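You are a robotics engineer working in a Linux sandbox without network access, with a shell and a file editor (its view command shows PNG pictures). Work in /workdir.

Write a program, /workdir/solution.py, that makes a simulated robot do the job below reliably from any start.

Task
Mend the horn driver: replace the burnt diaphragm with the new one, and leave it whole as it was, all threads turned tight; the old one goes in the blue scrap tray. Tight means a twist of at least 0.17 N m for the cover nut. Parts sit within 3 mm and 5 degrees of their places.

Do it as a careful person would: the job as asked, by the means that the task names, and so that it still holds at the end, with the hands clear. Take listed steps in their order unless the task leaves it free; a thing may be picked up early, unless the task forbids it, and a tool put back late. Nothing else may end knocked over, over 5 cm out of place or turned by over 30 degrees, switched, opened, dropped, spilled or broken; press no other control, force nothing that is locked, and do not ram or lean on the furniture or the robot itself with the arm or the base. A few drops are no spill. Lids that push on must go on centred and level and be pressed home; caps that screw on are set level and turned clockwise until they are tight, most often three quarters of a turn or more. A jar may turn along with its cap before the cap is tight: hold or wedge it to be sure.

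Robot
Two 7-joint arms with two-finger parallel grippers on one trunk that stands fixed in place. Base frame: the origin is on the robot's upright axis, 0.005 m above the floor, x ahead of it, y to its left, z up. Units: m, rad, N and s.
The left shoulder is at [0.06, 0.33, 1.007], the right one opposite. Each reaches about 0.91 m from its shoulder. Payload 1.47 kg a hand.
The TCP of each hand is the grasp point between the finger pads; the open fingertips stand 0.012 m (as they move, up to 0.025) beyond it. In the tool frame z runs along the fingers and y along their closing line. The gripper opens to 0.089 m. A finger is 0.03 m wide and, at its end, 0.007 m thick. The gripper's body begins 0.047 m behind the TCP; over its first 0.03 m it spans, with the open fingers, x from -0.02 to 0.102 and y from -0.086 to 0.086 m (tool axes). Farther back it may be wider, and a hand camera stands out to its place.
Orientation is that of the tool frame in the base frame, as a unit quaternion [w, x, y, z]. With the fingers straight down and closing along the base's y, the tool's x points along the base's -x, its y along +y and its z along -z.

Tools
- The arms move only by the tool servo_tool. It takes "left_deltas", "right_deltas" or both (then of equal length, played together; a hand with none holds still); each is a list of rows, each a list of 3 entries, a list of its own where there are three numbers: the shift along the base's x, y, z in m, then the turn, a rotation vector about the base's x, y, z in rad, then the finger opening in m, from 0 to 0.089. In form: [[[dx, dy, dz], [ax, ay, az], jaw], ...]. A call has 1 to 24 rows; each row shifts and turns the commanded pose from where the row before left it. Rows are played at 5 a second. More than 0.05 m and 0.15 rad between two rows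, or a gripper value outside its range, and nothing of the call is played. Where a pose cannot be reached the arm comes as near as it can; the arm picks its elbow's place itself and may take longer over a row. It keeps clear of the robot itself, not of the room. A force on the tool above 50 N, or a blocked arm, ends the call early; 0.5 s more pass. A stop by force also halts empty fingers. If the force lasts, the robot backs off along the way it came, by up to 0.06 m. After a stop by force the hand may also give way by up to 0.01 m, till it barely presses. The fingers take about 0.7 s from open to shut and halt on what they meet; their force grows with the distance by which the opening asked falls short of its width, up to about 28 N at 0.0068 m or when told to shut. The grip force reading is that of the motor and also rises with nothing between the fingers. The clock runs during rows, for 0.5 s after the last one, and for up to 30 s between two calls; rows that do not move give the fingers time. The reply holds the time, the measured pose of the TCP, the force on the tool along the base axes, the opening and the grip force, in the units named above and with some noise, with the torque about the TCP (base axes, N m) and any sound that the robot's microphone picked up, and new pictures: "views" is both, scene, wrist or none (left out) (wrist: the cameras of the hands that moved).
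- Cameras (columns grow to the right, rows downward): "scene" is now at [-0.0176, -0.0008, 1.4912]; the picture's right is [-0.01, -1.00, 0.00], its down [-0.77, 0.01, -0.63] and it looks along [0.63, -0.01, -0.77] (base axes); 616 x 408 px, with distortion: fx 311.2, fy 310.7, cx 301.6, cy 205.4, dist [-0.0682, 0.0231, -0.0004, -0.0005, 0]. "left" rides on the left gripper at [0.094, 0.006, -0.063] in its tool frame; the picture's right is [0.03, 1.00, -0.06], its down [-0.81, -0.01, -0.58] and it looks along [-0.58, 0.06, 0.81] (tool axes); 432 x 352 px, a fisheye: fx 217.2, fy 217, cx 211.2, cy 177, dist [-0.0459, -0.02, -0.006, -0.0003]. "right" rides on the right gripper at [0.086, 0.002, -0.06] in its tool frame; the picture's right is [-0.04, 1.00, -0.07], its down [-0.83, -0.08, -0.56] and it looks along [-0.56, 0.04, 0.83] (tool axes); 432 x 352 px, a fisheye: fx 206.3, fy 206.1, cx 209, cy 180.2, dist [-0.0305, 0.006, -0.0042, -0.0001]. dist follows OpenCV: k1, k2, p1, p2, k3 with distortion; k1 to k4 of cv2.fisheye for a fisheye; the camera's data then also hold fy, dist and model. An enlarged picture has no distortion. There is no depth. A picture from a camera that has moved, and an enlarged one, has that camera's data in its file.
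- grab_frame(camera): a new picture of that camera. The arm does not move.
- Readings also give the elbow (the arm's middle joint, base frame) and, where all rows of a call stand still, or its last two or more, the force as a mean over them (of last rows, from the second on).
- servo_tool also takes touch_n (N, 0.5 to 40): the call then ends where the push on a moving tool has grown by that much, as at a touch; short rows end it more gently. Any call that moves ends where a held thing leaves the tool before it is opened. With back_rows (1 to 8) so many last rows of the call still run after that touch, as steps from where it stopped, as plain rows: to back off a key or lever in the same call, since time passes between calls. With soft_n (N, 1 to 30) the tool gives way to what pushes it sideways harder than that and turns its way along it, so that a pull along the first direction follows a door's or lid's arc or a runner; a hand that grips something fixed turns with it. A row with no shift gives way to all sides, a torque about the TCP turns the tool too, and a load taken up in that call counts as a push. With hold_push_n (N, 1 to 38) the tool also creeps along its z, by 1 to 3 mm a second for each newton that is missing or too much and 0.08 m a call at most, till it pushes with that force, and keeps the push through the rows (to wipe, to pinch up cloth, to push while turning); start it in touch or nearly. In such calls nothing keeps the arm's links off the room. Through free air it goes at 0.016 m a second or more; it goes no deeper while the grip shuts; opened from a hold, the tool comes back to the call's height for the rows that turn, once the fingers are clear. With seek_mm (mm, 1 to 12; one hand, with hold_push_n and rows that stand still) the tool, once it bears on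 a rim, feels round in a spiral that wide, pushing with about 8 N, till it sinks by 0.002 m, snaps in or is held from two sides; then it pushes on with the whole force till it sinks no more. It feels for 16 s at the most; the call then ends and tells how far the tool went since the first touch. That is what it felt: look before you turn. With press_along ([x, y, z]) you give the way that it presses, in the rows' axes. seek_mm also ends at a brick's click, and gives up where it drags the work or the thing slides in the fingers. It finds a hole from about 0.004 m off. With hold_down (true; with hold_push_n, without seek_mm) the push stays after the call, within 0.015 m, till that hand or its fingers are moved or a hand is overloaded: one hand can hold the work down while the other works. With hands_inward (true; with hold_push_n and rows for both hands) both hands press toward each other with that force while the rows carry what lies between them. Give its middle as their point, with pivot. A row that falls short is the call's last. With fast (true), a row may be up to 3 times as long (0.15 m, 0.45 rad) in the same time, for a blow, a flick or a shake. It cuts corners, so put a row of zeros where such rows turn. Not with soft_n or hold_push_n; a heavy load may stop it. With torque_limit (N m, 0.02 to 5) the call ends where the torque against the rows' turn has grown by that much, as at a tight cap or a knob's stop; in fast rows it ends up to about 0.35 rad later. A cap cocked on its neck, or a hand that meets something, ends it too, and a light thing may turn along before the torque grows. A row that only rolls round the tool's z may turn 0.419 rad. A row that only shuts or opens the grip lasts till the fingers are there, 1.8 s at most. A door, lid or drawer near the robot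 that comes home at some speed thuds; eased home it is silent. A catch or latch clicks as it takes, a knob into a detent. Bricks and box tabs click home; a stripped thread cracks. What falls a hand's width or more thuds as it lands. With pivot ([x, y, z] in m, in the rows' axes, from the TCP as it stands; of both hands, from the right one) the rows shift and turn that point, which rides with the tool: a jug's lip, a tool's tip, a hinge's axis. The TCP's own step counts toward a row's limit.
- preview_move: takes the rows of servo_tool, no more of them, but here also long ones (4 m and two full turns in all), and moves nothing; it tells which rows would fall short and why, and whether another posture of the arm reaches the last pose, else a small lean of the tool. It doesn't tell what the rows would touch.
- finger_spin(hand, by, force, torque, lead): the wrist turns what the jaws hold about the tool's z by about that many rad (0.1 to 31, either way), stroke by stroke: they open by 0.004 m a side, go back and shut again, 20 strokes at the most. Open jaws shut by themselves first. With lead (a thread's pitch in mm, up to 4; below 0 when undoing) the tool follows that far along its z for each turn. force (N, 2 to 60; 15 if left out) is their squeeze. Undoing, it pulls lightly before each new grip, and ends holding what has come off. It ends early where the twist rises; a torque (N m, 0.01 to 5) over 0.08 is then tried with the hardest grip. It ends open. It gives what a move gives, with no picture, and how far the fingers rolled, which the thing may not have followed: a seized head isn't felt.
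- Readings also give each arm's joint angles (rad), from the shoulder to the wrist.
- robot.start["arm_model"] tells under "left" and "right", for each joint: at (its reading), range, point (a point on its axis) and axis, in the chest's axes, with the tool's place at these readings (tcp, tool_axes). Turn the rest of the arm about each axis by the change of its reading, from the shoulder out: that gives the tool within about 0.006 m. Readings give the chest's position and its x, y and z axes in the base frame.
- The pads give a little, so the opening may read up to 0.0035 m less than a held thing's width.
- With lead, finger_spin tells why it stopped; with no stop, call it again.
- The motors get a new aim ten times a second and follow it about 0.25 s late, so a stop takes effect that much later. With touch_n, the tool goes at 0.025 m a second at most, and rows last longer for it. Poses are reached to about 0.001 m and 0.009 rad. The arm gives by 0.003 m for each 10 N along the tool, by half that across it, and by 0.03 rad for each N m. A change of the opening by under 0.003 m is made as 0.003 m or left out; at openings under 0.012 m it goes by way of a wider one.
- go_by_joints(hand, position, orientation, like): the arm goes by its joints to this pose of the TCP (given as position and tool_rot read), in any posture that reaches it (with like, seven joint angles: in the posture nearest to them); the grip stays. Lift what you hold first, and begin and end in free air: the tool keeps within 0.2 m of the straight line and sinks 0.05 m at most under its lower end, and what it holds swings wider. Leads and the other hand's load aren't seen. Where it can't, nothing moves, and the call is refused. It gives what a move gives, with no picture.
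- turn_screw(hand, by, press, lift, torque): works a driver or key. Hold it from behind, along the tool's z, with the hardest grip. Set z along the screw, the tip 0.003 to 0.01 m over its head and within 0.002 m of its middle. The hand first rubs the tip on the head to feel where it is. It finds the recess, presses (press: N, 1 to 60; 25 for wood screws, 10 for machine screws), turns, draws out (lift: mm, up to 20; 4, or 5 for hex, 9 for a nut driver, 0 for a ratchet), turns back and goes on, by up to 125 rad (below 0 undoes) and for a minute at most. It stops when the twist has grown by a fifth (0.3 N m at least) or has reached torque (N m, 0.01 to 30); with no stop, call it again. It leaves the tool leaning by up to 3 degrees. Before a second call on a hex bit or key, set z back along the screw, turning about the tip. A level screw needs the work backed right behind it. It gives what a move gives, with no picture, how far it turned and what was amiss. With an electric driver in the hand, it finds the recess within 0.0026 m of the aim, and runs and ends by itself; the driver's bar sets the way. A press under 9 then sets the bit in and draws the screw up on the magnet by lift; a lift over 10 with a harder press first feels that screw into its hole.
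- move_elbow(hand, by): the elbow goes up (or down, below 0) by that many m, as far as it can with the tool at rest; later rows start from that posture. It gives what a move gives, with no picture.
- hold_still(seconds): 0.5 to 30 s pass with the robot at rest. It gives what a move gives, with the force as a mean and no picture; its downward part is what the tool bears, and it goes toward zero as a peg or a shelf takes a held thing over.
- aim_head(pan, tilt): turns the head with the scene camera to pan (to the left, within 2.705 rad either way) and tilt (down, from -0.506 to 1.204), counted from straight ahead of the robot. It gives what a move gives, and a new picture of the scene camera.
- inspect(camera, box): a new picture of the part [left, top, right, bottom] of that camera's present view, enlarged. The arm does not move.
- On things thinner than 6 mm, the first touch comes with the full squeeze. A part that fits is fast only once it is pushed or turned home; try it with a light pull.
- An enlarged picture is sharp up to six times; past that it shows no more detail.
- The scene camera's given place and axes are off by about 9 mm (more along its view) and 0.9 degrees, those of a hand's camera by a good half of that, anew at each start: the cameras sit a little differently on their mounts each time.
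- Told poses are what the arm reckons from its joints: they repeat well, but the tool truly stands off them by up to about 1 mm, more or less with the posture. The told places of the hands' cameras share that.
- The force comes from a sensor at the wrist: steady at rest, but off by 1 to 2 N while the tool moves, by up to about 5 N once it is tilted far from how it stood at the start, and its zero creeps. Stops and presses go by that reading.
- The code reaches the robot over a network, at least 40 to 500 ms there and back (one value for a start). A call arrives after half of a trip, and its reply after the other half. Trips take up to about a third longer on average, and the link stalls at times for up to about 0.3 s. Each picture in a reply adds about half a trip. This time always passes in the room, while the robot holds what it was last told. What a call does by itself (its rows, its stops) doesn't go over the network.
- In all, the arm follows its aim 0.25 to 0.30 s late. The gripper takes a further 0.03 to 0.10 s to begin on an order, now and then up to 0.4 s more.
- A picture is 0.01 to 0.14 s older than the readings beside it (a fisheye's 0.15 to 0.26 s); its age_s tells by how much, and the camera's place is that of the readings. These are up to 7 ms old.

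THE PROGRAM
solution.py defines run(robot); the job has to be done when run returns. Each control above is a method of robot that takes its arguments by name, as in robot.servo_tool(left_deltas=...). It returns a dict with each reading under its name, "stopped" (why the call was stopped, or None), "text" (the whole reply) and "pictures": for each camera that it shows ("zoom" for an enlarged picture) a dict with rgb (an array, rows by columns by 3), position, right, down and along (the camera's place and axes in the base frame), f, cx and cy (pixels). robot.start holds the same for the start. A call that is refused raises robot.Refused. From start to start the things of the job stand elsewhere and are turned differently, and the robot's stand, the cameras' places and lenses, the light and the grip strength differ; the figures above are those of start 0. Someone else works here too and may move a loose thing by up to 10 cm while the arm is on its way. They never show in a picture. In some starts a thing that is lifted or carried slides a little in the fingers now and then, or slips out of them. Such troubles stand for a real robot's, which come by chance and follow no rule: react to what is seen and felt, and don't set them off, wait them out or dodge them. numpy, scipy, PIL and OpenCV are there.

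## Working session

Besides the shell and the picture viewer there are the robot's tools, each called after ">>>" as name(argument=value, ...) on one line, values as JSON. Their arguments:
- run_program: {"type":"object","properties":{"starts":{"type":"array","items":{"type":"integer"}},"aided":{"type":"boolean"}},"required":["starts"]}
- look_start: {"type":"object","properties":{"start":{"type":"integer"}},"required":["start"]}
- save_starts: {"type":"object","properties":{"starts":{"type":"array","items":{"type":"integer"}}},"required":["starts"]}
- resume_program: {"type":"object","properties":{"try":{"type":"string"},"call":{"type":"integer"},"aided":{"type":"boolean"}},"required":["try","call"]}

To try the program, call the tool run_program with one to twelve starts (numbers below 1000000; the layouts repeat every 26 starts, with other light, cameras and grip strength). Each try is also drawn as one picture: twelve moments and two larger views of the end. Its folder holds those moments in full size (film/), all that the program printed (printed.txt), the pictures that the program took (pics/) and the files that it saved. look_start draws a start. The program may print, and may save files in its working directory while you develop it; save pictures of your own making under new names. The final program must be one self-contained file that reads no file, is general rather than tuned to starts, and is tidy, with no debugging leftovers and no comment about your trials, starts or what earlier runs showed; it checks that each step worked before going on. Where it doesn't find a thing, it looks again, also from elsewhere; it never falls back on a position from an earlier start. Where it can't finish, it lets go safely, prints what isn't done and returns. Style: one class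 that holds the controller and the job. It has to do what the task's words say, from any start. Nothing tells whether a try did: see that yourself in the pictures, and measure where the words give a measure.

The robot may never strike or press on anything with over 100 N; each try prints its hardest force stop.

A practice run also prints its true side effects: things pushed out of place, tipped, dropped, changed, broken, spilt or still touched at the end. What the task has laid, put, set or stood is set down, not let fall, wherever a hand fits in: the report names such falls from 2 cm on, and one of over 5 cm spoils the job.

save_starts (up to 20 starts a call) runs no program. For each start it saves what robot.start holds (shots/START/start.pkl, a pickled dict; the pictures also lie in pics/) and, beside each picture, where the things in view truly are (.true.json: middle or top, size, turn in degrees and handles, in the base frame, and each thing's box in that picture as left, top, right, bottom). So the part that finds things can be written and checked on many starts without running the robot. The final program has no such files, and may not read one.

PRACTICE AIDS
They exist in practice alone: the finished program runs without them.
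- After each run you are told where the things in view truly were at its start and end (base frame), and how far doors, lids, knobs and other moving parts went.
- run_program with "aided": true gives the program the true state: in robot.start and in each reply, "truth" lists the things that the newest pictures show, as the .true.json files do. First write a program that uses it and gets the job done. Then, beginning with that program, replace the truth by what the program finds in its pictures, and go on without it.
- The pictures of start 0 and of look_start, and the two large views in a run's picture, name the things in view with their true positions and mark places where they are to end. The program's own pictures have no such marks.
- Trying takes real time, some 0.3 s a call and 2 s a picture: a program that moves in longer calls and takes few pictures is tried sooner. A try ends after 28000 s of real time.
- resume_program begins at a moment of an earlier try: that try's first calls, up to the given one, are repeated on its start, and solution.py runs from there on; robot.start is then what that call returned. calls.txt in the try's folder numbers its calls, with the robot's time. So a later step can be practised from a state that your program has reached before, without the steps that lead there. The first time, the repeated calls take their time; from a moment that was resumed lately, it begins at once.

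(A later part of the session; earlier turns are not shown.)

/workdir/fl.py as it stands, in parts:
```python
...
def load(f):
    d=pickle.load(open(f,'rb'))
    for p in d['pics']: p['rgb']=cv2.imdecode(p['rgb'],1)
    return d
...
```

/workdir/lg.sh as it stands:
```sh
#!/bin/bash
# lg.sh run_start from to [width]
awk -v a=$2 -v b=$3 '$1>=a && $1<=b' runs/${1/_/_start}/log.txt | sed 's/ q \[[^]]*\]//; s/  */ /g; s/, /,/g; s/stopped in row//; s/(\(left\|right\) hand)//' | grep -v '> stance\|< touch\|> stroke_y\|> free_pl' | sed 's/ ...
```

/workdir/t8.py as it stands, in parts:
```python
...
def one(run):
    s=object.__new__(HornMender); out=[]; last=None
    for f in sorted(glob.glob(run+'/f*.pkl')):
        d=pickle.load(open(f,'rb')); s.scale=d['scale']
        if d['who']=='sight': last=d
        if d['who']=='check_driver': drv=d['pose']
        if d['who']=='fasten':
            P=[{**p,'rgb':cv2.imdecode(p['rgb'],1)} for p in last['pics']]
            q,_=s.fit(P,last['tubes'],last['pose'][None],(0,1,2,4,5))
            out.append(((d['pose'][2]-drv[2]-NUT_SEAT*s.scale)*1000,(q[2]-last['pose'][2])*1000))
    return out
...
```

>>> run_program(starts=[104,105,106,107,108,109,110,111,112,113,114,115], aided=true)

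```text
start 104: the program ran to its end; ended at 1122 s after 457 calls; force stops 0; side effects: none; picture: runs/050_start104/film.png
truly, at the start (base frame, m): horn driver magnet middle [0.604, 0.22, 0.794], turned -137.0 degrees; new diaphragm middle [0.635, 0.013, 0.762], turned -174.0 degrees; throat cover middle [0.603, 0.22, 0.827], turned -137.0 degrees; cover nut middle [0.639, 0.182, 0.829], turned -137.0 degrees; cover nut middle [0.619, 0.269, 0.829], turned -137.0 degrees; cover nut middle [0.553, 0.208, 0.829], turned -34.0 degrees; blue scrap tray top [0.648, -0.153, 0.759], turned -106.0 degrees; blue scrap tray middle [0.648, -0.153, 0.767], turned -106.0 degrees; brown capacitor middle [0.739, -0.031, 0.772], turned -43.0 degrees
truly, at the end (base frame, m): horn driver magnet middle [0.603, 0.22, 0.794], turned -137.0 degrees; new diaphragm middle [0.604, 0.221, 0.806], turned 179.0 degrees; spacer ring middle [0.604, 0.22, 0.811], turned -137.0 degrees; throat cover middle [0.604, 0.22, 0.827], turned -137.0 degrees; cover nut middle [0.639, 0.182, 0.829], turned 124.0 degrees; cover nut middle [0.618, 0.27, 0.829], turned -5.0 degrees; cover nut middle [0.553, 0.208, 0.829], turned 154.0 degrees; burnt diaphragm middle [0.646, -0.152, 0.766], turned -122.0 degrees; blue scrap tray top [0.648, -0.153, 0.759], turned -106.0 degrees
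truly, parts that move: supply volts knob turns from -135 (shut) to 135 (open) degrees: -135 at the start, -135 to -135 on the way, -135 at the end; supply power switch turns from -11 (shut) to 11 (open) degrees: -11 at the start, -11 to -11 on the way, -11 at the end
The horn driver is mended.

start 105: the program ran to its end; ended at 1794 s after 805 calls; force stops 0; side effects: hd scrap was pushed out of place; picture: runs/050_start105/film.png
truly, at the start (base frame, m): horn driver magnet middle [0.718, 0.341, 0.791], turned -91.0 degrees; new diaphragm middle [0.757, 0.23, 0.76], turned 172.0 degrees; throat cover middle [0.717, 0.341, 0.825], turned -91.0 degrees; cover nut middle [0.77, 0.34, 0.827], turned -91.0 degrees; cover nut middle [0.692, 0.387, 0.827], turned -91.0 degrees; cover nut middle [0.691, 0.296, 0.827], turned 77.0 degrees; blue scrap tray top [0.78, 0.076, 0.757], turned -84.0 degrees; blue scrap tray middle [0.78, 0.076, 0.764], turned -84.0 degrees
truly, at the end (base frame, m): horn driver magnet middle [0.718, 0.342, 0.791], turned -92.0 degrees; new diaphragm middle [0.718, 0.341, 0.804], turned -155.0 degrees; spacer ring middle [0.719, 0.342, 0.809], turned -101.0 degrees; throat cover middle [0.717, 0.342, 0.825], turned -92.0 degrees; cover nut middle [0.77, 0.34, 0.827], turned 172.0 degrees; cover nut middle [0.693, 0.388, 0.827], turned 41.0 degrees; cover nut middle [0.69, 0.297, 0.827], turned -27.0 degrees; burnt diaphragm middle [0.778, 0.119, 0.764], turned -33.0 degrees; blue scrap tray top [0.789, 0.107, 0.757], turned -18.0 degrees
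truly, parts that move: supply volts knob turns from -135 (shut) to 135 (open) degrees: -135 at the start, -135 to -135 on the way, -135 at the end; supply power switch turns from -11 (shut) to 11 (open) degrees: -11 at the start, -11 to -11 on the way, -11 at the end
141 388.9 pick ('the nut 3 slipped out of the fingers')
316 717.1 lower_onto_seat ('the nut 1 slipped out of the fingers')
332 762.1 pick ("stopped in row 5 (left hand): the force on the tool changed by as much as
376 881.5 pick ("stopped in row 7 (left hand): the force on the tool changed by as much as
394 927.2 pick ("stopped in row 8 (left hand): the force on the tool changed by as much as
412 972.9 pick ("stopped in row 5 (left hand): the force on the tool changed by as much as
429 1017.6 pick ("stopped in row 5 (left hand): the force on the tool changed by as much a
447 1064.8 pick ("stopped in row 7 (left hand): the force on the tool changed by as much a
707 1581.9 lower_onto_seat ('the nut 3 does not go onto its seat')
The horn driver is mended.

start 106: the program ran to its end; ended at 977 s after 438 calls; force stops 0; side effects: none; picture: runs/050_start106/film.png
truly, at the start (base frame, m): horn driver magnet middle [0.648, 0.217, 0.792], turned -121.0 degrees; new diaphragm middle [0.598, 0.066, 0.762], turned 151.0 degrees; throat cover middle [0.648, 0.217, 0.825], turned -121.0 degrees; cover nut middle [0.691, 0.191, 0.827], turned -121.0 degrees; cover nut middle [0.649, 0.268, 0.827], turned -121.0 degrees; cover nut middle [0.604, 0.193, 0.827], turned -121.0 degrees; blue scrap tray top [0.661, -0.078, 0.759], turned -64.0 degrees; steel dish middle [0.748, 0.331, 0.772], turned -108.0 degrees; blue scrap tray middle [0.661, -0.078, 0.765], turned -64.0 degrees
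truly, at the end (base frame, m): horn driver magnet middle [0.647, 0.217, 0.792], turned -122.0 degrees; new diaphragm middle [0.647, 0.216, 0.805], turned 153.0 degrees; spacer ring middle [0.648, 0.216, 0.81], turned -122.0 degrees; throat cover middle [0.647, 0.216, 0.825], turned -122.0 degrees; cover nut middle [0.69, 0.19, 0.827], turned -84.0 degrees; cover nut middle [0.649, 0.267, 0.827], turned 51.0 degrees; cover nut middle [0.603, 0.193, 0.827], turned 127.0 degrees; burnt diaphragm middle [0.661, -0.079, 0.766], turned -79.0 degrees; blue scrap tray top [0.661, -0.078, 0.759], turned -64.0 degrees
truly, parts that move: supply volts knob turns from -135 (shut) to 135 (open) degrees: -135 at the start, -135 to -135 on the way, -135 at the end; supply power switch turns from -11 (shut) to 11 (open) degrees: -11 at the start, -11 to -11 on the way, -11 at the end
The horn driver is mended.

start 107: the program ran to its end; ended at 1124 s after 493 calls; force stops 0; side effects: none; picture: runs/050_start107/film.png
truly, at the start (base frame, m): horn driver magnet middle [0.605, 0.109, 0.794], turned -84.0 degrees; new diaphragm middle [0.602, -0.171, 0.763], turned 151.0 degrees; throat cover middle [0.605, 0.109, 0.828], turned -84.0 degrees; cover nut middle [0.657, 0.114, 0.829], turned -84.0 degrees; cover nut middle [0.575, 0.151, 0.831], turned 3.0 degrees; cover nut middle [0.584, 0.061, 0.83], turned -110.0 degrees; blue scrap tray top [0.706, -0.103, 0.759], turned -155.0 degrees; blue scrap tray middle [0.706, -0.103, 0.766], turned -155.0 degrees; spirit bottle cap middle [0.801, 0.465, 0.885], turned -105.0 degrees
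truly, at the end (base frame, m): horn driver magnet middle [0.605, 0.109, 0.794], turned -84.0 degrees; new diaphragm middle [0.606, 0.109, 0.807], turned -168.0 degrees; spacer ring middle [0.607, 0.109, 0.812], turned -93.0 degrees; throat cover middle [0.606, 0.109, 0.828], turned -84.0 degrees; cover nut middle [0.657, 0.115, 0.829], turned 66.0 degrees; cover nut middle [0.575, 0.151, 0.829], turned 40.0 degrees; cover nut middle [0.585, 0.061, 0.829], turned 44.0 degrees; burnt diaphragm middle [0.704, -0.098, 0.766], turned -139.0 degrees; blue scrap tray top [0.706, -0.103, 0.759], turned -155.0 degrees
truly, parts that move: supply volts knob turns from -135 (shut) to 135 (open) degrees: -135 at the start, -135 to -135 on the way, -135 at the end; supply power switch turns from -11 (shut) to 11 (open) degrees: -11 at the start, -11 to -11 on the way, -11 at the end; red iron switch turns from -11 (shut) to 11 (open) degrees: -11 at the start, -11 to -11 on the way, -11 at the end
338 775.3 pick ('the nut 2 is not where it was')
The horn driver is mended.

start 108: the program ran to its end; ended at 950 s after 439 calls; force stops 0; side effects: none; picture: runs/050_start108/film.png
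truly, at the start (base frame, m): horn driver magnet middle [0.652, 0.103, 0.809], turned -103.0 degrees; new diaphragm middle [0.58, 0.021, 0.777], turned -4.0 degrees; throat cover middle [0.652, 0.104, 0.844], turned -103.0 degrees; cover nut middle [0.704, 0.092, 0.847], turned 139.0 degrees; cover nut middle [0.636, 0.155, 0.847], turned 138.0 degrees; cover nut middle [0.615, 0.064, 0.846], turned -103.0 degrees; blue scrap tray top [0.718, -0.094, 0.773], turned -98.0 degrees
truly, at the end (base frame, m): horn driver magnet middle [0.651, 0.104, 0.809], turned -103.0 degrees; new diaphragm middle [0.651, 0.103, 0.823], turned -31.0 degrees; throat cover middle [0.651, 0.104, 0.844], turned -103.0 degrees; cover nut middle [0.704, 0.092, 0.846], turned 35.0 degrees; cover nut middle [0.635, 0.155, 0.846], turned 95.0 degrees; cover nut middle [0.615, 0.064, 0.846], turned 39.0 degrees; burnt diaphragm middle [0.717, -0.092, 0.781], turned -125.0 degrees; blue scrap tray top [0.718, -0.094, 0.773], turned -98.0 degrees
truly, parts that move: supply volts knob turns from -135 (shut) to 135 (open) degrees: -135 at the start, -135 to -135 on the way, -135 at the end; supply power switch turns from -11 (shut) to 11 (open) degrees: -11 at the start, -11 to -11 on the way, -11 at the end
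The horn driver is mended.

start 109: the program ran to its end; ended at 1140 s after 544 calls; force stops 0; side effects: none; picture: runs/050_start109/film.png
truly, at the start (base frame, m): horn driver magnet middle [0.659, 0.04, 0.798], turned -78.0 degrees; new diaphragm middle [0.645, -0.096, 0.767], turned 175.0 degrees; throat cover middle [0.659, 0.04, 0.832], turned -78.0 degrees; cover nut middle [0.709, 0.051, 0.834], turned 94.0 degrees; cover nut middle [0.625, 0.078, 0.835], turned 158.0 degrees; cover nut middle [0.643, -0.009, 0.833], turned 19.0 degrees; blue scrap tray top [0.61, -0.234, 0.764], turned -82.0 degrees; blue scrap tray middle [0.61, -0.234, 0.771], turned -82.0 degrees; brown capacitor middle [0.758, -0.189, 0.776], turned -88.0 degrees; black capacitor middle [0.742, -0.294, 0.773], turned -132.0 degrees
truly, at the end (base frame, m): horn driver magnet middle [0.657, 0.039, 0.798], turned -72.0 degrees; new diaphragm middle [0.657, 0.038, 0.811], turned 93.0 degrees; throat cover middle [0.656, 0.038, 0.832], turned -72.0 degrees; cover nut middle [0.706, 0.054, 0.833], turned 124.0 degrees; cover nut middle [0.619, 0.074, 0.833], turned -93.0 degrees; cover nut middle [0.646, -0.012, 0.833], turned -167.0 degrees; burnt diaphragm middle [0.609, -0.233, 0.771], turned -38.0 degrees; blue scrap tray top [0.61, -0.234, 0.764], turned -82.0 degrees; black key fob middle [0.565, -0.809, 0.764], turned -135.0 degrees; black motorbike key middle [0.445, -0.872, 0.763], turned -165.0 degrees
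truly, parts that move: supply power switch turns from -11 (shut) to 11 (open) degrees: -11 at the start, -11 to -11 on the way, -11 at the end; supply volts knob turns from -135 (shut) to 135 (open) degrees: -135 at the start, -135 to -135 on the way, -135 at the end
73 161.6 lower_onto_bench ('the nut 1 slipped out of the fingers')
The horn driver is mended.

start 110: the program ran to its end; ended at 957 s after 431 calls; force stops 0; side effects: none; picture: runs/050_start110/film.png
truly, at the start (base frame, m): horn driver magnet middle [0.657, 0.377, 0.793], turned -88.0 degrees; new diaphragm middle [0.63, 0.176, 0.762], turned -56.0 degrees; throat cover middle [0.657, 0.377, 0.826], turned -88.0 degrees; cover nut middle [0.708, 0.379, 0.828], turned 56.0 degrees; cover nut middle [0.63, 0.421, 0.827], turned -88.0 degrees; cover nut middle [0.633, 0.332, 0.828], turned 115.0 degrees; blue scrap tray top [0.756, 0.069, 0.759], turned -93.0 degrees; blue scrap tray middle [0.756, 0.069, 0.766], turned -93.0 degrees; brown capacitor middle [0.806, 0.168, 0.77], turned -41.0 degrees
truly, at the end (base frame, m): horn driver magnet middle [0.657, 0.378, 0.793], turned -88.0 degrees; new diaphragm middle [0.658, 0.377, 0.805], turned 25.0 degrees; spacer ring middle [0.658, 0.377, 0.81], turned -149.0 degrees; throat cover middle [0.658, 0.378, 0.826], turned -88.0 degrees; cover nut middle [0.709, 0.379, 0.827], turned -118.0 degrees; cover nut middle [0.631, 0.422, 0.827], turned 41.0 degrees; cover nut middle [0.633, 0.333, 0.827], turned 162.0 degrees; burnt diaphragm middle [0.754, 0.069, 0.766], turned -108.0 degrees; blue scrap tray top [0.756, 0.069, 0.759], turned -93.0 degrees
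truly, parts that move: supply volts knob turns from -135 (shut) to 135 (open) degrees: -135 at the start, -135 to -135 on the way, -135 at the end; supply power switch turns from -11 (shut) to 11 (open) degrees: -11 at the start, -11 to -11 on the way, -11 at the end
351 793.4 pick ('the nut 3 is not where it was')
The horn driver is mended.

start 111: the program ran to its end; ended at 842 s after 424 calls; force stops 0; side effects: none; picture: runs/050_start111/film.png
truly, at the start (base frame, m): horn driver magnet middle [0.673, 0.178, 0.791], turned -140.0 degrees; new diaphragm middle [0.614, -0.095, 0.759], turned -84.0 degrees; throat cover middle [0.673, 0.179, 0.825], turned -140.0 degrees; cover nut middle [0.707, 0.138, 0.827], turned -110.0 degrees; cover nut middle [0.691, 0.227, 0.826], turned -140.0 degrees; cover nut middle [0.622, 0.169, 0.827], turned 167.0 degrees; blue scrap tray top [0.747, 0.019, 0.756], turned 108.0 degrees
truly, at the end (base frame, m): horn driver magnet middle [0.673, 0.178, 0.791], turned -141.0 degrees; new diaphragm middle [0.673, 0.178, 0.804], turned -111.0 degrees; spacer ring middle [0.673, 0.178, 0.809], turned -141.0 degrees; throat cover middle [0.673, 0.178, 0.825], turned -141.0 degrees; cover nut middle [0.706, 0.138, 0.826], turned -99.0 degrees; cover nut middle [0.692, 0.227, 0.826], turned 77.0 degrees; cover nut middle [0.622, 0.17, 0.826], turned -26.0 degrees; burnt diaphragm middle [0.747, 0.021, 0.763], turned -102.0 degrees; blue scrap tray top [0.747, 0.019, 0.756], turned 108.0 degrees
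truly, parts that move: supply volts knob turns from -135 (shut) to 135 (open) degrees: -135 at the start, -135 to -135 on the way, -135 at the end; supply power switch turns from -11 (shut) to 11 (open) degrees: -11 at the start, -11 to -11 on the way, -11 at the end
The horn driver is mended.

start 112: the program ran to its end; ended at 1026 s after 461 calls; force stops 0; side effects: none; picture: runs/050_start112/film.png
truly, at the start (base frame, m): horn driver magnet middle [0.694, 0.128, 0.8], turned -36.0 degrees; new diaphragm middle [0.621, -0.083, 0.768], turned -44.0 degrees; throat cover middle [0.694, 0.128, 0.834], turned -36.0 degrees; cover nut middle [0.724, 0.171, 0.836], turned 66.0 degrees; cover nut middle [0.642, 0.134, 0.836], turned -36.0 degrees; cover nut middle [0.716, 0.081, 0.836], turned 57.0 degrees; blue scrap tray top [0.74, -0.114, 0.765], turned -89.0 degrees; blue scrap tray middle [0.74, -0.114, 0.772], turned -89.0 degrees
truly, at the end (base frame, m): horn driver magnet middle [0.694, 0.129, 0.8], turned -36.0 degrees; new diaphragm middle [0.695, 0.129, 0.813], turned -52.0 degrees; throat cover middle [0.695, 0.128, 0.834], turned -36.0 degrees; cover nut middle [0.725, 0.171, 0.836], turned 179.0 degrees; cover nut middle [0.642, 0.134, 0.836], turned 29.0 degrees; cover nut middle [0.715, 0.081, 0.836], turned 115.0 degrees; burnt diaphragm middle [0.74, -0.113, 0.772], turned 141.0 degrees; blue scrap tray top [0.74, -0.114, 0.765], turned -89.0 degrees
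truly, parts that move: supply volts knob turns from -135 (shut) to 135 (open) degrees: -135 at the start, -135 to -135 on the way, -135 at the end; supply power switch turns from -11 (shut) to 11 (open) degrees: -11 at the start, -11 to -11 on the way, -11 at the end
The horn driver is mended.

start 113: the program ran to its end; ended at 1437 s after 612 calls; force stops 0; side effects: none; picture: runs/050_start113/film.png
truly, at the start (base frame, m): horn driver magnet middle [0.675, 0.228, 0.804], turned -49.0 degrees; new diaphragm middle [0.621, 0.011, 0.773], turned 100.0 degrees; throat cover middle [0.674, 0.228, 0.837], turned -49.0 degrees; cover nut middle [0.713, 0.262, 0.839], turned -170.0 degrees; cover nut middle [0.626, 0.244, 0.839], turned -141.0 degrees; cover nut middle [0.685, 0.177, 0.84], turned -55.0 degrees; blue scrap tray top [0.672, -0.151, 0.77], turned -87.0 degrees; blue scrap tray middle [0.672, -0.151, 0.777], turned -87.0 degrees
truly, at the end (base frame, m): horn driver magnet middle [0.674, 0.229, 0.804], turned -48.0 degrees; new diaphragm middle [0.674, 0.228, 0.817], turned -180.0 degrees; spacer ring middle [0.674, 0.228, 0.821], turned -48.0 degrees; throat cover middle [0.674, 0.229, 0.837], turned -48.0 degrees; cover nut middle [0.712, 0.263, 0.839], turned -155.0 degrees; cover nut middle [0.625, 0.244, 0.839], turned -11.0 degrees; cover nut middle [0.685, 0.178, 0.839], turned 71.0 degrees; burnt diaphragm middle [0.667, -0.15, 0.777], turned -102.0 degrees; blue scrap tray top [0.672, -0.151, 0.77], turned -87.0 degrees; black motorbike key middle [0.556, -0.782, 0.769], turned -161.0 degrees
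truly, parts that move: test fan turns from 0 (shut) to 360 (open) degrees: 0 at the start, 0 to 0 on the way, 0 at the end; supply volts knob turns from -135 (shut) to 135 (open) degrees: -135 at the start, -135 to -135 on the way, -135 at the end; supply power switch turns from -11 (shut) to 11 (open) degrees: -11 at the start, -11 to -11 on the way, -11 at the end
242 547.2 pick ('the cover is not where it was')
332 748.0 lower_onto_seat ('the nut 2 slipped out of the fingers')
438 1066.7 NOTE ['heard: thud']
438 1066.7 lower_onto_seat ('the nut 2 slipped out of the fingers')
The horn driver is mended.

start 114: the program ran to its end; ended at 1414 s after 667 calls; force stops 1, the hardest at 53 N; side effects: none; picture: runs/050_start114/film.png
truly, at the start (base frame, m): horn driver magnet middle [0.711, 0.058, 0.792], turned -96.0 degrees; new diaphragm middle [0.627, -0.153, 0.761], turned -9.0 degrees; throat cover middle [0.711, 0.058, 0.826], turned -96.0 degrees; cover nut middle [0.763, 0.052, 0.828], turned -4.0 degrees; cover nut middle [0.69, 0.105, 0.828], turned -35.0 degrees; cover nut middle [0.68, 0.016, 0.827], turned -96.0 degrees; blue scrap tray top [0.59, -0.293, 0.757], turned -66.0 degrees; blue scrap tray middle [0.59, -0.293, 0.764], turned -66.0 degrees
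truly, at the end (base frame, m): horn driver magnet middle [0.712, 0.059, 0.792], turned -89.0 degrees; new diaphragm middle [0.712, 0.059, 0.805], turned -105.0 degrees; throat cover middle [0.712, 0.06, 0.826], turned -88.0 degrees; cover nut middle [0.764, 0.06, 0.827], turned -9.0 degrees; cover nut middle [0.685, 0.103, 0.827], turned -146.0 degrees; cover nut middle [0.687, 0.013, 0.827], turned 72.0 degrees; burnt diaphragm middle [0.591, -0.292, 0.764], turned -30.0 degrees; blue scrap tray top [0.59, -0.293, 0.757], turned -66.0 degrees
truly, parts that move: supply power switch turns from -11 (shut) to 11 (open) degrees: -11 at the start, -11 to -11 on the way, -11 at the end; supply volts knob turns from -135 (shut) to 135 (open) degrees: -135 at the start, -135 to -135 on the way, -135 at the end
104 252.8 NOTE ['heard: thud']
104 252.8 lower_onto_bench ('the nut 2 slipped out of the fingers')
178 458.9 lower_onto_bench ('the cover slipped out of the fingers')
267 648.8 NOTE ['stops so far: 1, the hardest at 53 N']
267 648.8 pick ('stopped in row 1 (right hand): the force on the tool passed its limit at 
268 650.8 NOTE ['stops so far: 1, the hardest at 53 N']
269 652.2 NOTE ['stops so far: 1, the hardest at 53 N']
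270 653.3 NOTE ['stops so far: 1, the hardest at 53 N']
271 654.6 NOTE ['stops so far: 1, the hardest at 53 N']
274 663.1 NOTE ['stops so far: 1, the hardest at 53 N']
276 665.2 NOTE ['stops so far: 1, the hardest at 53 N']
278 669.3 NOTE ['stops so far: 1, the hardest at 53 N']
The horn driver is mended.

start 115: the program ran to its end; ended at 889 s after 439 calls; force stops 0; side effects: none; picture: runs/050_start115/film.png
truly, at the start (base frame, m): horn driver magnet middle [0.628, 0.26, 0.803], turned -41.0 degrees; new diaphragm middle [0.73, -0.055, 0.771], turned 40.0 degrees; throat cover middle [0.628, 0.26, 0.838], turned -41.0 degrees; cover nut middle [0.663, 0.3, 0.839], turned -41.0 degrees; cover nut middle [0.576, 0.27, 0.839], turned 45.0 degrees; cover nut middle [0.645, 0.21, 0.841], turned 59.0 degrees; blue scrap tray top [0.626, -0.09, 0.768], turned 19.0 degrees; blue scrap tray middle [0.626, -0.09, 0.774], turned 19.0 degrees; spirit bottle cap middle [0.778, 0.459, 0.894], turned -64.0 degrees; steel dish middle [0.743, 0.349, 0.783], turned -68.0 degrees; cleaning spirit bottle middle [0.778, 0.459, 0.831], turned -64.0 degrees
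truly, at the end (base frame, m): horn driver magnet middle [0.627, 0.26, 0.803], turned -41.0 degrees; new diaphragm middle [0.628, 0.26, 0.816], turned 126.0 degrees; spacer ring middle [0.628, 0.26, 0.821], turned -40.0 degrees; throat cover middle [0.627, 0.26, 0.838], turned -41.0 degrees; cover nut middle [0.662, 0.3, 0.839], turned -127.0 degrees; cover nut middle [0.575, 0.27, 0.839], turned -10.0 degrees; cover nut middle [0.645, 0.21, 0.839], turned 26.0 degrees; burnt diaphragm middle [0.627, -0.09, 0.775], turned -161.0 degrees; blue scrap tray top [0.626, -0.09, 0.768], turned 19.0 degrees
truly, parts that move: supply power switch turns from -11 (shut) to 11 (open) degrees: -11 at the start, -11 to -11 on the way, -11 at the end; supply volts knob turns from -135 (shut) to 135 (open) degrees: -135 at the start, -135 to -135 on the way, -135 at the end
The horn driver is mended.
```

```bash
cd /workdir && ./lg.sh 050_105 316 560 130 | grep "fit#.*examine\|< grip_st\|touch_n': 6.*force on\|> lower_onto_b" | sed 's/: the force on.*//; s/(0,1,2,4,5)//' | awk '!(/grip_st/ && s[$1]++<2)' | sed -E 's/([0-9]\.[0-9]{3})[0-9]+/\1/g'; echo; ./lg.sh 050_114 260 268 130 | grep -v "NOTE\|> "
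```

```text
 327 741.9 fit#95 examine nut 1  [ 0.753 0.139 0.769 -0.516 3.151 -0.018] score 0.55 err [ 14. -32.7 -9.2] tilt 1
 327 741.9 < grip_stance ((0.152),(-0.267),(1.0))
 332 762.1 . l 10 {'touch_n': 6} [0.742,0.141,0.796] F [0.4,0.5,-0.3] w 0.032 0.1  5 
 344 788.4 fit#97 examine nut 1  [ 0.753 0.139 0.769 -0.516 3.146 -0.009] score 0.52 err [ 0. -0.6 17.6] tilt 180
 344 788.4 < grip_stance ((0.156),(0.258),(1.0))
 352 820.7 < grip_stance ((0.043),(-1.845),(-0.35))
 352 820.7 < grip_stance ((0.095),(-1.322),(0.0))
 352 820.7 < grip_stance ((0.097),(-0.798),(0.05))
 352 820.7 < grip_stance ((0.095),(0.772),(0.0))
 352 820.7 < grip_stance ((0.099),(1.295),(0.05))
 352 820.7 < grip_stance ((0.098),(1.819),(0.0))
 352 820.7 < grip_stance ((0.100),(2.342),(0.0))
 352 820.7 < grip_stance ((0.132),(-0.275),(0.1))
 352 820.7 < grip_stance ((0.215),(0.248),(0.0))
 352 820.7 < grip_stance ((0.045),(-2.369),(-0.35))
 352 820.7 < grip_stance ((0.043),(-1.845),(-0.35))
 352 820.7 < grip_stance ((0.093),(-1.322),(-0.05))
 352 820.7 < grip_stance ((0.094),(-0.798),(0.0))
 352 820.7 < grip_stance ((0.146),(0.772),(0.85))
 352 820.7 < grip_stance ((0.114),(1.295),(0.3))
 352 820.7 < grip_stance ((0.133),(-1.322),(0.1))
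 352 820.7 < grip_stance ((0.132),(-0.798),(0.1))
 352 820.7 < grip_stance ((0.214),(-0.275),(-0.05))
 352 820.7 < grip_stance ((0.056),(0.248),(1.0))
 352 820.7 < grip_stance ((0.045),(-2.369),(-0.35))
 352 820.7 < grip_stance ((0.043),(-1.845),(-0.35))
 352 820.7 < grip_stance ((0.083),(-1.322),(-0.3))
 352 820.7 < grip_stance ((0.088),(-0.798),(-0.15))
 352 820.7 < grip_stance ((0.095),(0.772),(0.0))
 352 820.7 < grip_stance ((0.105),(1.295),(0.15))
 352 820.7 < grip_stance ((0.107),(1.819),(0.15))
 352 820.7 < grip_stance ((0.100),(2.342),(0.0))
 352 820.7 < grip_stance ((0.132),(-0.275),(0.1))
 352 820.7 < grip_stance ((0.056),(0.248),(1.0))
 352 820.7 < grip_stance ((0.045),(-2.369),(-0.35))
 352 820.7 < grip_stance ((0.043),(-1.845),(-0.35))
 352 820.7 < grip_stance ((0.041),(-1.322),(-0.35))
 352 820.7 < grip_stance ((0.084),(-0.798),(-0.25))
 352 820.7 < grip_stance ((0.153),(-2.369),(-0.2))
 352 820.7 < grip_stance ((0.126),(1.295),(0.5))
 352 820.7 < grip_stance ((0.135),(-1.322),(0.05))
 352 820.7 < grip_stance ((0.410),(-0.798),(0.2))
 352 820.7 < grip_stance ((0.385),(-0.275),(0.0))
 352 820.7 < grip_stance ((0.056),(0.248),(1.0))
 352 820.7 < grip_stance ((0.044),(-2.369),(-0.35))
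 352 820.7 < grip_stance ((0.043),(-1.845),(-0.35))
 352 820.7 < grip_stance ((0.041),(-1.322),(-0.35))
 352 820.7 < grip_stance ((0.040),(-0.798),(-0.35))
 352 820.7 < grip_stance ((0.095),(0.772),(0.0))
 352 820.7 < grip_stance ((0.099),(1.295),(0.05))
 352 820.7 < grip_stance ((0.104),(1.819),(0.1))
 352 820.7 < grip_stance ((0.103),(2.342),(0.05))
 352 820.7 < grip_stance ((0.055),(-0.275),(1.0))
 352 820.7 < grip_stance ((0.046),(-2.893),(-0.35))
 352 820.7 < grip_stance ((0.044),(-2.369),(-0.35))
 352 820.7 < grip_stance ((0.042),(-1.845),(-0.35))
 352 820.7 < grip_stance ((0.164),(-1.322),(0.0))
 352 820.7 < grip_stance ((0.138),(-2.893),(0.1))
 352 820.7 < grip_stance ((0.236),(0.772),(0.5))
 352 820.7 < grip_stance ((0.220),(-1.845),(0.5))
 352 820.7 < grip_stance ((0.045),(1.819),(-0.35))
 352 820.7 < grip_stance ((0.056),(-0.798),(1.0))
 352 820.7 < grip_stance ((0.056),(-0.275),(1.0))
 352 820.7 < grip_stance ((0.046),(-2.893),(-0.35))
 352 820.7 < grip_stance ((0.044),(-2.369),(-0.35))
 352 820.7 < grip_stance ((0.102),(-1.845),(0.1))
 352 820.7 < grip_stance ((0.164),(-1.322),(0.0))
 352 820.7 < grip_stance ((0.148),(0.248),(0.9))
 352 820.7 < grip_stance ((0.236),(0.772),(0.5))
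 352 820.7 < grip_stance ((0.220),(-1.845),(0.5))
 352 820.7 < grip_stance ((0.045),(1.819),(-0.35))
 352 820.7 < grip_stance ((0.056),(-0.798),(1.0))
 352 820.7 < grip_stance ((0.056),(-0.275),(1.0))
 352 820.7 < grip_stance ((0.327),(0.248),(0.55))
 352 820.7 < grip_stance ((0.100),(-2.369),(0.0))
 352 820.7 < grip_stance ((0.155),(1.295),(0.15))
 352 820.7 < grip_stance ((0.587),(1.819),(0.5))
 352 820.7 < grip_stance ((0.134),(-0.798),(0.65))
 352 820.7 < grip_stance ((0.231),(-2.369),(-0.1))
 352 820.7 < grip_stance ((0.125),(1.295),(0.5))
 352 820.7 < grip_stance ((0.760),(1.819),(-0.35))
 352 820.7 < grip_stance ((0.044),(2.342),(-0.35))
 352 820.7 < grip_stance ((0.056),(-0.275),(1.0))
 352 820.7 > lower_onto_bench left nut 1 [0.66 0.2 0.753]
 352 820.7 < grip_stance ((0.056),(0.248),(1.0))
 352 820.7 < grip_stance ((0.044),(-2.369),(-0.35))
 352 820.7 < grip_stance ((0.043),(-1.845),(-0.35))
 352 820.7 < grip_stance ((0.041),(-1.322),(-0.35))
 352 820.7 < grip_stance ((0.040),(-0.798),(-0.35))
 352 820.7 < grip_stance ((0.095),(0.772),(0.0))
 352 820.7 < grip_stance ((0.099),(1.295),(0.05))
 352 820.7 < grip_stance ((0.104),(1.819),(0.1))
 352 820.7 < grip_stance ((0.103),(2.342),(0.05))
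 352 820.7 < grip_stance ((0.055),(-0.275),(1.0))
 356 831.0 < grip_stance ((0.102),(1.326),(0.1))
 356 831.0 < grip_stance ((0.117),(-1.291),(0.5))
 356 831.0 < grip_stance ((0.100),(2.373),(0.0))
 356 831.0 < grip_stance ((0.133),(-0.244),(0.05))
 356 831.0 < grip_stance ((0.056),(0.279),(1.0))
 356 831.0 < grip_stance ((0.044),(-2.338),(-0.35))
 356 831.0 < grip_stance ((0.042),(-1.815),(-0.35))
 356 831.0 < grip_stance ((0.098),(-1.291),(0.05))
 356 831.0 < grip_stance ((0.140),(-0.767),(0.75))
 356 831.0 < grip_stance ((0.447),(-2.338),(-0.25))
 356 831.0 < grip_stance ((0.890),(1.326),(0.5))
 356 831.0 < grip_stance ((0.624),(-1.291),(0.5))
 356 831.0 < grip_stance ((0.044),(2.373),(-0.35))
 356 831.0 < grip_stance ((0.056),(-0.244),(1.0))
 356 831.0 < grip_stance ((0.376),(0.279),(0.4))
 356 831.0 < grip_stance ((0.222),(-2.338),(-0.05))
 356 831.0 < grip_stance ((0.330),(1.326),(0.5))
 356 831.0 < grip_stance ((0.746),(-1.291),(0.5))
 356 831.0 < grip_stance ((0.139),(-0.767),(0.75))
 356 831.0 < grip_stance ((0.089),(0.802),(-0.15))
 356 831.0 < grip_stance ((0.096),(1.326),(0.0))
 356 831.0 < grip_stance ((0.098),(1.850),(0.0))
 356 831.0 < grip_stance ((0.091),(2.373),(-0.25))
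 356 831.0 < grip_stance ((0.055),(-0.244),(1.0))
 356 831.0 < grip_stance ((0.056),(0.279),(1.0))
 356 831.0 < grip_stance ((0.116),(0.802),(0.5))
 356 831.0 < grip_stance ((0.042),(-1.815),(-0.35))
 356 831.0 < grip_stance ((0.089),(-1.291),(-0.15))
 356 831.0 < grip_stance ((0.088),(-0.767),(-0.15))
 356 831.0 < grip_stance ((0.134),(0.802),(0.65))
 356 831.0 < grip_stance ((0.117),(1.326),(0.35))
 356 831.0 < grip_stance ((0.122),(1.850),(0.4))
 356 831.0 < grip_stance ((0.151),(-0.767),(-0.25))
 356 831.0 < grip_stance ((0.399),(-0.244),(-0.2))
 356 831.0 < grip_stance ((0.056),(0.279),(1.0))
 356 831.0 < grip_stance ((0.045),(-2.338),(-0.35))
 356 831.0 < grip_stance ((0.043),(-1.815),(-0.35))
 356 831.0 < grip_stance ((0.041),(-1.291),(-0.35))
 356 831.0 < grip_stance ((0.095),(-0.767),(0.0))
 356 831.0 < grip_stance ((0.087),(1.326),(-0.2))
 356 831.0 < grip_stance ((0.086),(1.850),(-0.25))
 356 831.0 < grip_stance ((0.044),(2.373),(-0.35))
 356 831.0 < grip_stance ((0.056),(-0.244),(1.0))
 356 831.0 < grip_stance ((0.055),(0.279),(1.0))
 356 831.0 < grip_stance ((0.098),(-2.338),(-0.05))
 356 831.0 < grip_stance ((0.098),(-1.815),(0.0))
 356 831.0 < grip_stance ((0.105),(-1.291),(0.15))
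 356 831.0 < grip_stance ((0.097),(-0.767),(0.05))
 356 831.0 < grip_stance ((0.368),(0.802),(0.0))
 356 831.0 < grip_stance ((0.209),(-1.815),(-0.35))
 356 831.0 < grip_stance ((0.135),(-1.291),(0.05))
 356 831.0 < grip_stance ((0.134),(-0.767),(0.05))
 356 831.0 < grip_stance ((0.420),(-0.244),(0.15))
 356 831.0 < grip_stance ((0.405),(0.279),(0.0))
 356 831.0 < grip_stance ((0.056),(0.802),(1.0))
 356 831.0 < grip_stance ((0.043),(-1.815),(-0.35))
 356 831.0 < grip_stance ((0.095),(-1.291),(0.0))
 356 831.0 < grip_stance ((0.132),(2.373),(0.2))
 356 831.0 < grip_stance ((0.133),(-0.244),(0.65))
 356 831.0 < grip_stance ((0.113),(1.326),(0.3))
 356 831.0 < grip_stance ((0.042),(1.850),(-0.35))
 356 831.0 < grip_stance ((0.044),(2.373),(-0.35))
 356 831.0 < grip_stance ((0.089),(2.897),(-0.3))
 356 831.0 < grip_stance ((0.055),(0.279),(1.0))
 356 831.0 < grip_stance ((0.056),(0.802),(1.0))
 356 831.0 < grip_stance ((0.104),(-1.815),(0.1))
 356 831.0 < grip_stance ((0.099),(-1.291),(0.05))
 356 831.0 < grip_stance ((0.095),(-0.767),(0.0))
 356 831.0 < grip_stance ((0.103),(-0.244),(0.15))
 356 831.0 < grip_stance ((0.095),(1.326),(0.0))
 356 831.0 < grip_stance ((0.042),(1.850),(-0.35))
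 356 831.0 < grip_stance ((0.044),(2.373),(-0.35))
 356 831.0 < grip_stance ((0.046),(2.897),(-0.35))
 356 831.0 < grip_stance ((0.055),(0.279),(1.0))
 356 831.0 < grip_stance ((0.056),(0.802),(1.0))
 356 831.0 < grip_stance ((0.098),(-1.815),(0.0))
 356 831.0 < grip_stance ((0.096),(-1.291),(0.0))
 356 831.0 > lower_onto_bench left nut 1 [0.72 0.175 0.753]
 356 831.0 < grip_stance ((0.139),(-0.767),(0.75))
 356 831.0 < grip_stance ((0.089),(0.802),(-0.15))
 356 831.0 < grip_stance ((0.096),(1.326),(0.0))
 356 831.0 < grip_stance ((0.098),(1.850),(0.0))
 356 831.0 < grip_stance ((0.091),(2.373),(-0.25))
 356 831.0 < grip_stance ((0.055),(-0.244),(1.0))
 356 831.0 < grip_stance ((0.056),(0.279),(1.0))
 356 831.0 < grip_stance ((0.116),(0.802),(0.5))
 356 831.0 < grip_stance ((0.042),(-1.815),(-0.35))
 356 831.0 < grip_stance ((0.089),(-1.291),(-0.15))
 369 860.2 fit#101 examine nut 1  [ 0.724 0.182 0.763 -2.106 1.460 -0.614] score 0.48 err [ 3.2 6.7 15.3] tilt 90
 369 860.2 < grip_stance ((0.033),(-1.969),(-0.35))
 376 881.5 . l 10 {'touch_n': 6} [0.717,0.165,0.796] F [1.1,-0.3,1.2] w 0.032 0.6  7 
 388 906.7 fit#103 examine nut 1  [ 0.723 0.182 0.764 -2.106 1.469 -0.617] score 0.51 err [ 2.9 6.8 16.9] tilt 90
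 388 906.7 < grip_stance ((0.063),(-1.968),(-0.35))
 394 927.2 . l 10 {'touch_n': 6} [0.717,0.165,0.796] F [0.0,-0.4,1.5] w 0.033 0.7  8 
 406 952.5 fit#105 examine nut 1  [ 0.724 0.182 0.764 -2.106 1.471 -0.617 ] score 0.56 err [ 3.2 6.9 16.3] tilt 90
 406 952.5 < grip_stance ((0.093),(-1.444),(-0.25))
 412 972.9 . l 10 {'touch_n': 6} [0.721,0.166,0.800] F [0.3,0.2,1.5] w 0.033 0.3  5 
 424 999.3 fit#107 examine nut 1  [ 0.723 0.183 0.764 -2.106 1.480 -0.610] score 0.60 err [ 2.9 7. 16.8] tilt 90
 424 999.3 < grip_stance ((0.094),(-1.961),(-0.35))
 429 1017.6 . l 10 {'touch_n': 6} [0.717,0.164,0.804] F [-0.1,0.0,1.4] w 0.033 0.1  5 
 441 1045.0 fit#109 examine nut 1  [ 0.724 0.183 0.764 -2.106 1.480 -0.620] score 0.61 err [ 3.2 7.1 16.3] tilt 9
 441 1045.0 < grip_stance ((0.095),(-2.491),(-0.35))
 447 1064.8 . l 10 {'touch_n': 6} [0.714,0.168,0.796] F [0.3,0.2,2.1] w 0.032 0.1  7 
 459 1091.9 fit#111 examine nut 1  [ 0.724 0.183 0.763 -2.106 1.479 -0.619] score 0.62 err [ 3.2 7.2 15.8] tilt 9
 459 1091.9 < grip_stance ((0.101),(0.650),(0.95))
 466 1120.0 < grip_stance ((0.128),(0.121),(0.05))
 466 1120.0 < grip_stance ((0.034),(-2.496),(-0.35))
 466 1120.0 < grip_stance ((0.036),(-1.972),(-0.25))
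 466 1120.0 < grip_stance ((0.044),(-0.402),(1.0))
 466 1120.0 < grip_stance ((0.044),(0.121),(1.0))
 466 1120.0 < grip_stance ((0.034),(-2.496),(-0.35))
 466 1120.0 < grip_stance ((0.032),(-1.972),(-0.35))
 466 1120.0 < grip_stance ((0.400),(-0.402),(0.05))
 466 1120.0 < grip_stance ((0.402),(0.121),(0.0))
 466 1120.0 < grip_stance ((0.045),(0.645),(1.0))
 466 1120.0 < grip_stance ((0.032),(-1.972),(-0.35))
 466 1120.0 < grip_stance ((0.241),(-0.402),(-0.2))
 466 1120.0 < grip_stance ((0.044),(0.121),(1.0))
 466 1120.0 < grip_stance ((0.034),(-2.496),(-0.35))
 466 1120.0 < grip_stance ((0.378),(-1.972),(-0.1))
 466 1120.0 < grip_stance ((0.546),(1.692),(0.45))
 466 1120.0 < grip_stance ((0.337),(0.121),(0.55))
 466 1120.0 < grip_stance ((0.314),(0.645),(0.5))
 466 1120.0 < grip_stance ((0.044),(-0.402),(1.0))
 466 1120.0 < grip_stance ((0.044),(0.121),(1.0))
 466 1120.0 < grip_stance ((0.033),(-2.496),(-0.35))
 466 1120.0 < grip_stance ((0.087),(-1.972),(0.0))
 466 1120.0 < grip_stance ((0.103),(-1.449),(0.3))
 466 1120.0 < grip_stance ((0.044),(0.121),(1.0))
 466 1120.0 < grip_stance ((0.277),(0.645),(0.4))
 466 1120.0 < grip_stance ((0.044),(-0.402),(1.0))
 466 1120.0 < grip_stance ((0.035),(-3.019),(-0.35))
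 466 1120.0 < grip_stance ((0.033),(-2.496),(-0.35))
 466 1120.0 > lower_onto_bench left nut 1 [0.75 0.205 0.753]
 466 1120.0 < grip_stance ((0.032),(-1.972),(-0.35))
 466 1120.0 < grip_stance ((0.128),(-0.402),(0.05))
 466 1120.0 < grip_stance ((0.128),(0.121),(0.05))
 466 1120.0 < grip_stance ((0.034),(-2.496),(-0.35))
 480 1146.3 fit#114 examine nut 1  [ 0.746 0.202 0.763 -2.132 1.475 -0.589] score 0.61 err [ 3.2 5.9 15.8] tilt 9
 480 1146.3 < grip_stance ((0.033),(-1.951),(-0.35))
 486 1167.7 > lower_onto_bench left nut 1 [0.75 0.21 0.753]
 499 1199.0 fit#116 examine nut 1  [ 0.749 0.21 0.753 -6.054 -0.014 -0.002] score 0.81 err [ 0.3 -1. 0.6] tilt 0

 260 636.6 . r 5 {} [0.5692,-0.1542,0.974] F [0.1,-0.3,0.4] w 0.0889 0.0 
 261 636.6 fit#70 sight_marks burnt diaphragm (0,1,2) [ 0.571 -0.1554 0.766 -0.068 0. 0. ] score 0.53 err [ 1. -0.4 13. ] tilt 0
 261 636.6 < calibrate (array([[ 0.5695,-0.1551,0.7633]]),array([ 0.006 ,0.4522,-0.892 ]))
 261 636.6 < grip_stance ((0.003999907999675642),(2.330627511541033),0.0)
 262 638.7 . r 5 {} [0.5692,-0.1544,0.8943] F [0.1,-0.2,0.3] w 0.064 0.1 
 263 643.8 . r 5 {'touch_n': 6} [0.569,-0.1542,0.7952] F [0.1,-0.1,0.6] w 0.064 0.2 
 264 643.8 fit#71 sight burnt diaphragm (0,1) [ 0.5692 -0.1547 0.7536 -0.068 0. 0. ] score 0.60 err [-0.8 0.3 0.6] tilt 0
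 264 643.8 fit#72 sight burnt diaphragm (0,1,2,4,5) [ 0.5695 -0.1551 0.7529 -0.068 0.0046 -0.0019] score 0.65 err [-0.5 -0.1 -0.1]
 265 645.5 . r 3 {} [0.5691,-0.1542,0.7953] F [0.2,-0.1,0.7] w 0.064 0.1 
 266 647.8 . r 8 {'touch_n': 6} [0.5707,-0.153,0.7811] F [0.0,-0.4,4.5] w 0.0644 1.3 
 267 648.8 . r 3 {} [0.5735,-0.152,0.7902] F [0.9,-0.3,6.1] w 0.0359 1.0  1 : the force on the tool passed its limit 
 267 648.8 SETBACK pick RuntimeError(' 1 : the force on the tool passed its limit at 53 N (the readings are from after the stop); 
 268 650.8 . r 2 {} [0.5729,-0.1515,0.7889] F [-0.5,0.3,4.8] w 0.0456 0.9 
```

```bash
cd /workdir && ./lg.sh 050_114 176 300 120 | grep "> lower_onto_b\|< examine\|SETB" | cut -c1-100; ls runs/050_start114/pics | awk -F_ '$1>=255 && $1<=285' | tr '\n' ' '; python3 - <<'EOF'
import pickle,cv2,numpy as np
I=[cv2.resize(cv2.imdecode(pickle.load(open(f'/workdir/runs/050_start114/f{n:03d}.pkl','rb'))['pics'][0]['rgb'],1)[...,::-1],(320,280)) for n in (70,71,73)]
cv2.imwrite('/workdir/m.png',np.hstack(I))
EOF
```

```text
 177 457.5 > lower_onto_bench left cover [ 0.65 -0.05 0.7536]
 178 458.9 SETBACK lower_onto_bench RuntimeError('the cover slipped out of the fingers')
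 189 477.6 < examine [ 0.6623 0.0852 0.8305 -0.072 -0.0002 0.0002]
 198 504.4 > lower_onto_bench left cover [ 0.65 -0.05 0.7536]
 210 527.0 < examine [ 0.6505 -0.0502 0.7537 -0.0718 0.0013 0.0002]
 219 558.0 > lower_onto_bench left spacer ring [0.75 0.205 0.7536]
 236 592.0 > lower_onto_bench left burnt diaphragm [ 0.57 -0.155 0.7536]
 267 648.8 SETBACK pick RuntimeError(' 1 : the force on the tool passed its limit at 53 N (the readi
 279 669.3 < examine [ 0.5818 -0.1432 0.7543 -0.068 0.0235 -0.006 ]
255_zoom.json 255_zoom.png 259_zoom.json 259_zoom.png 270_zoom.json 270_zoom.png 273_zoom.json 273_zoom.png 277_zoom.json 277_zoom.png 
```

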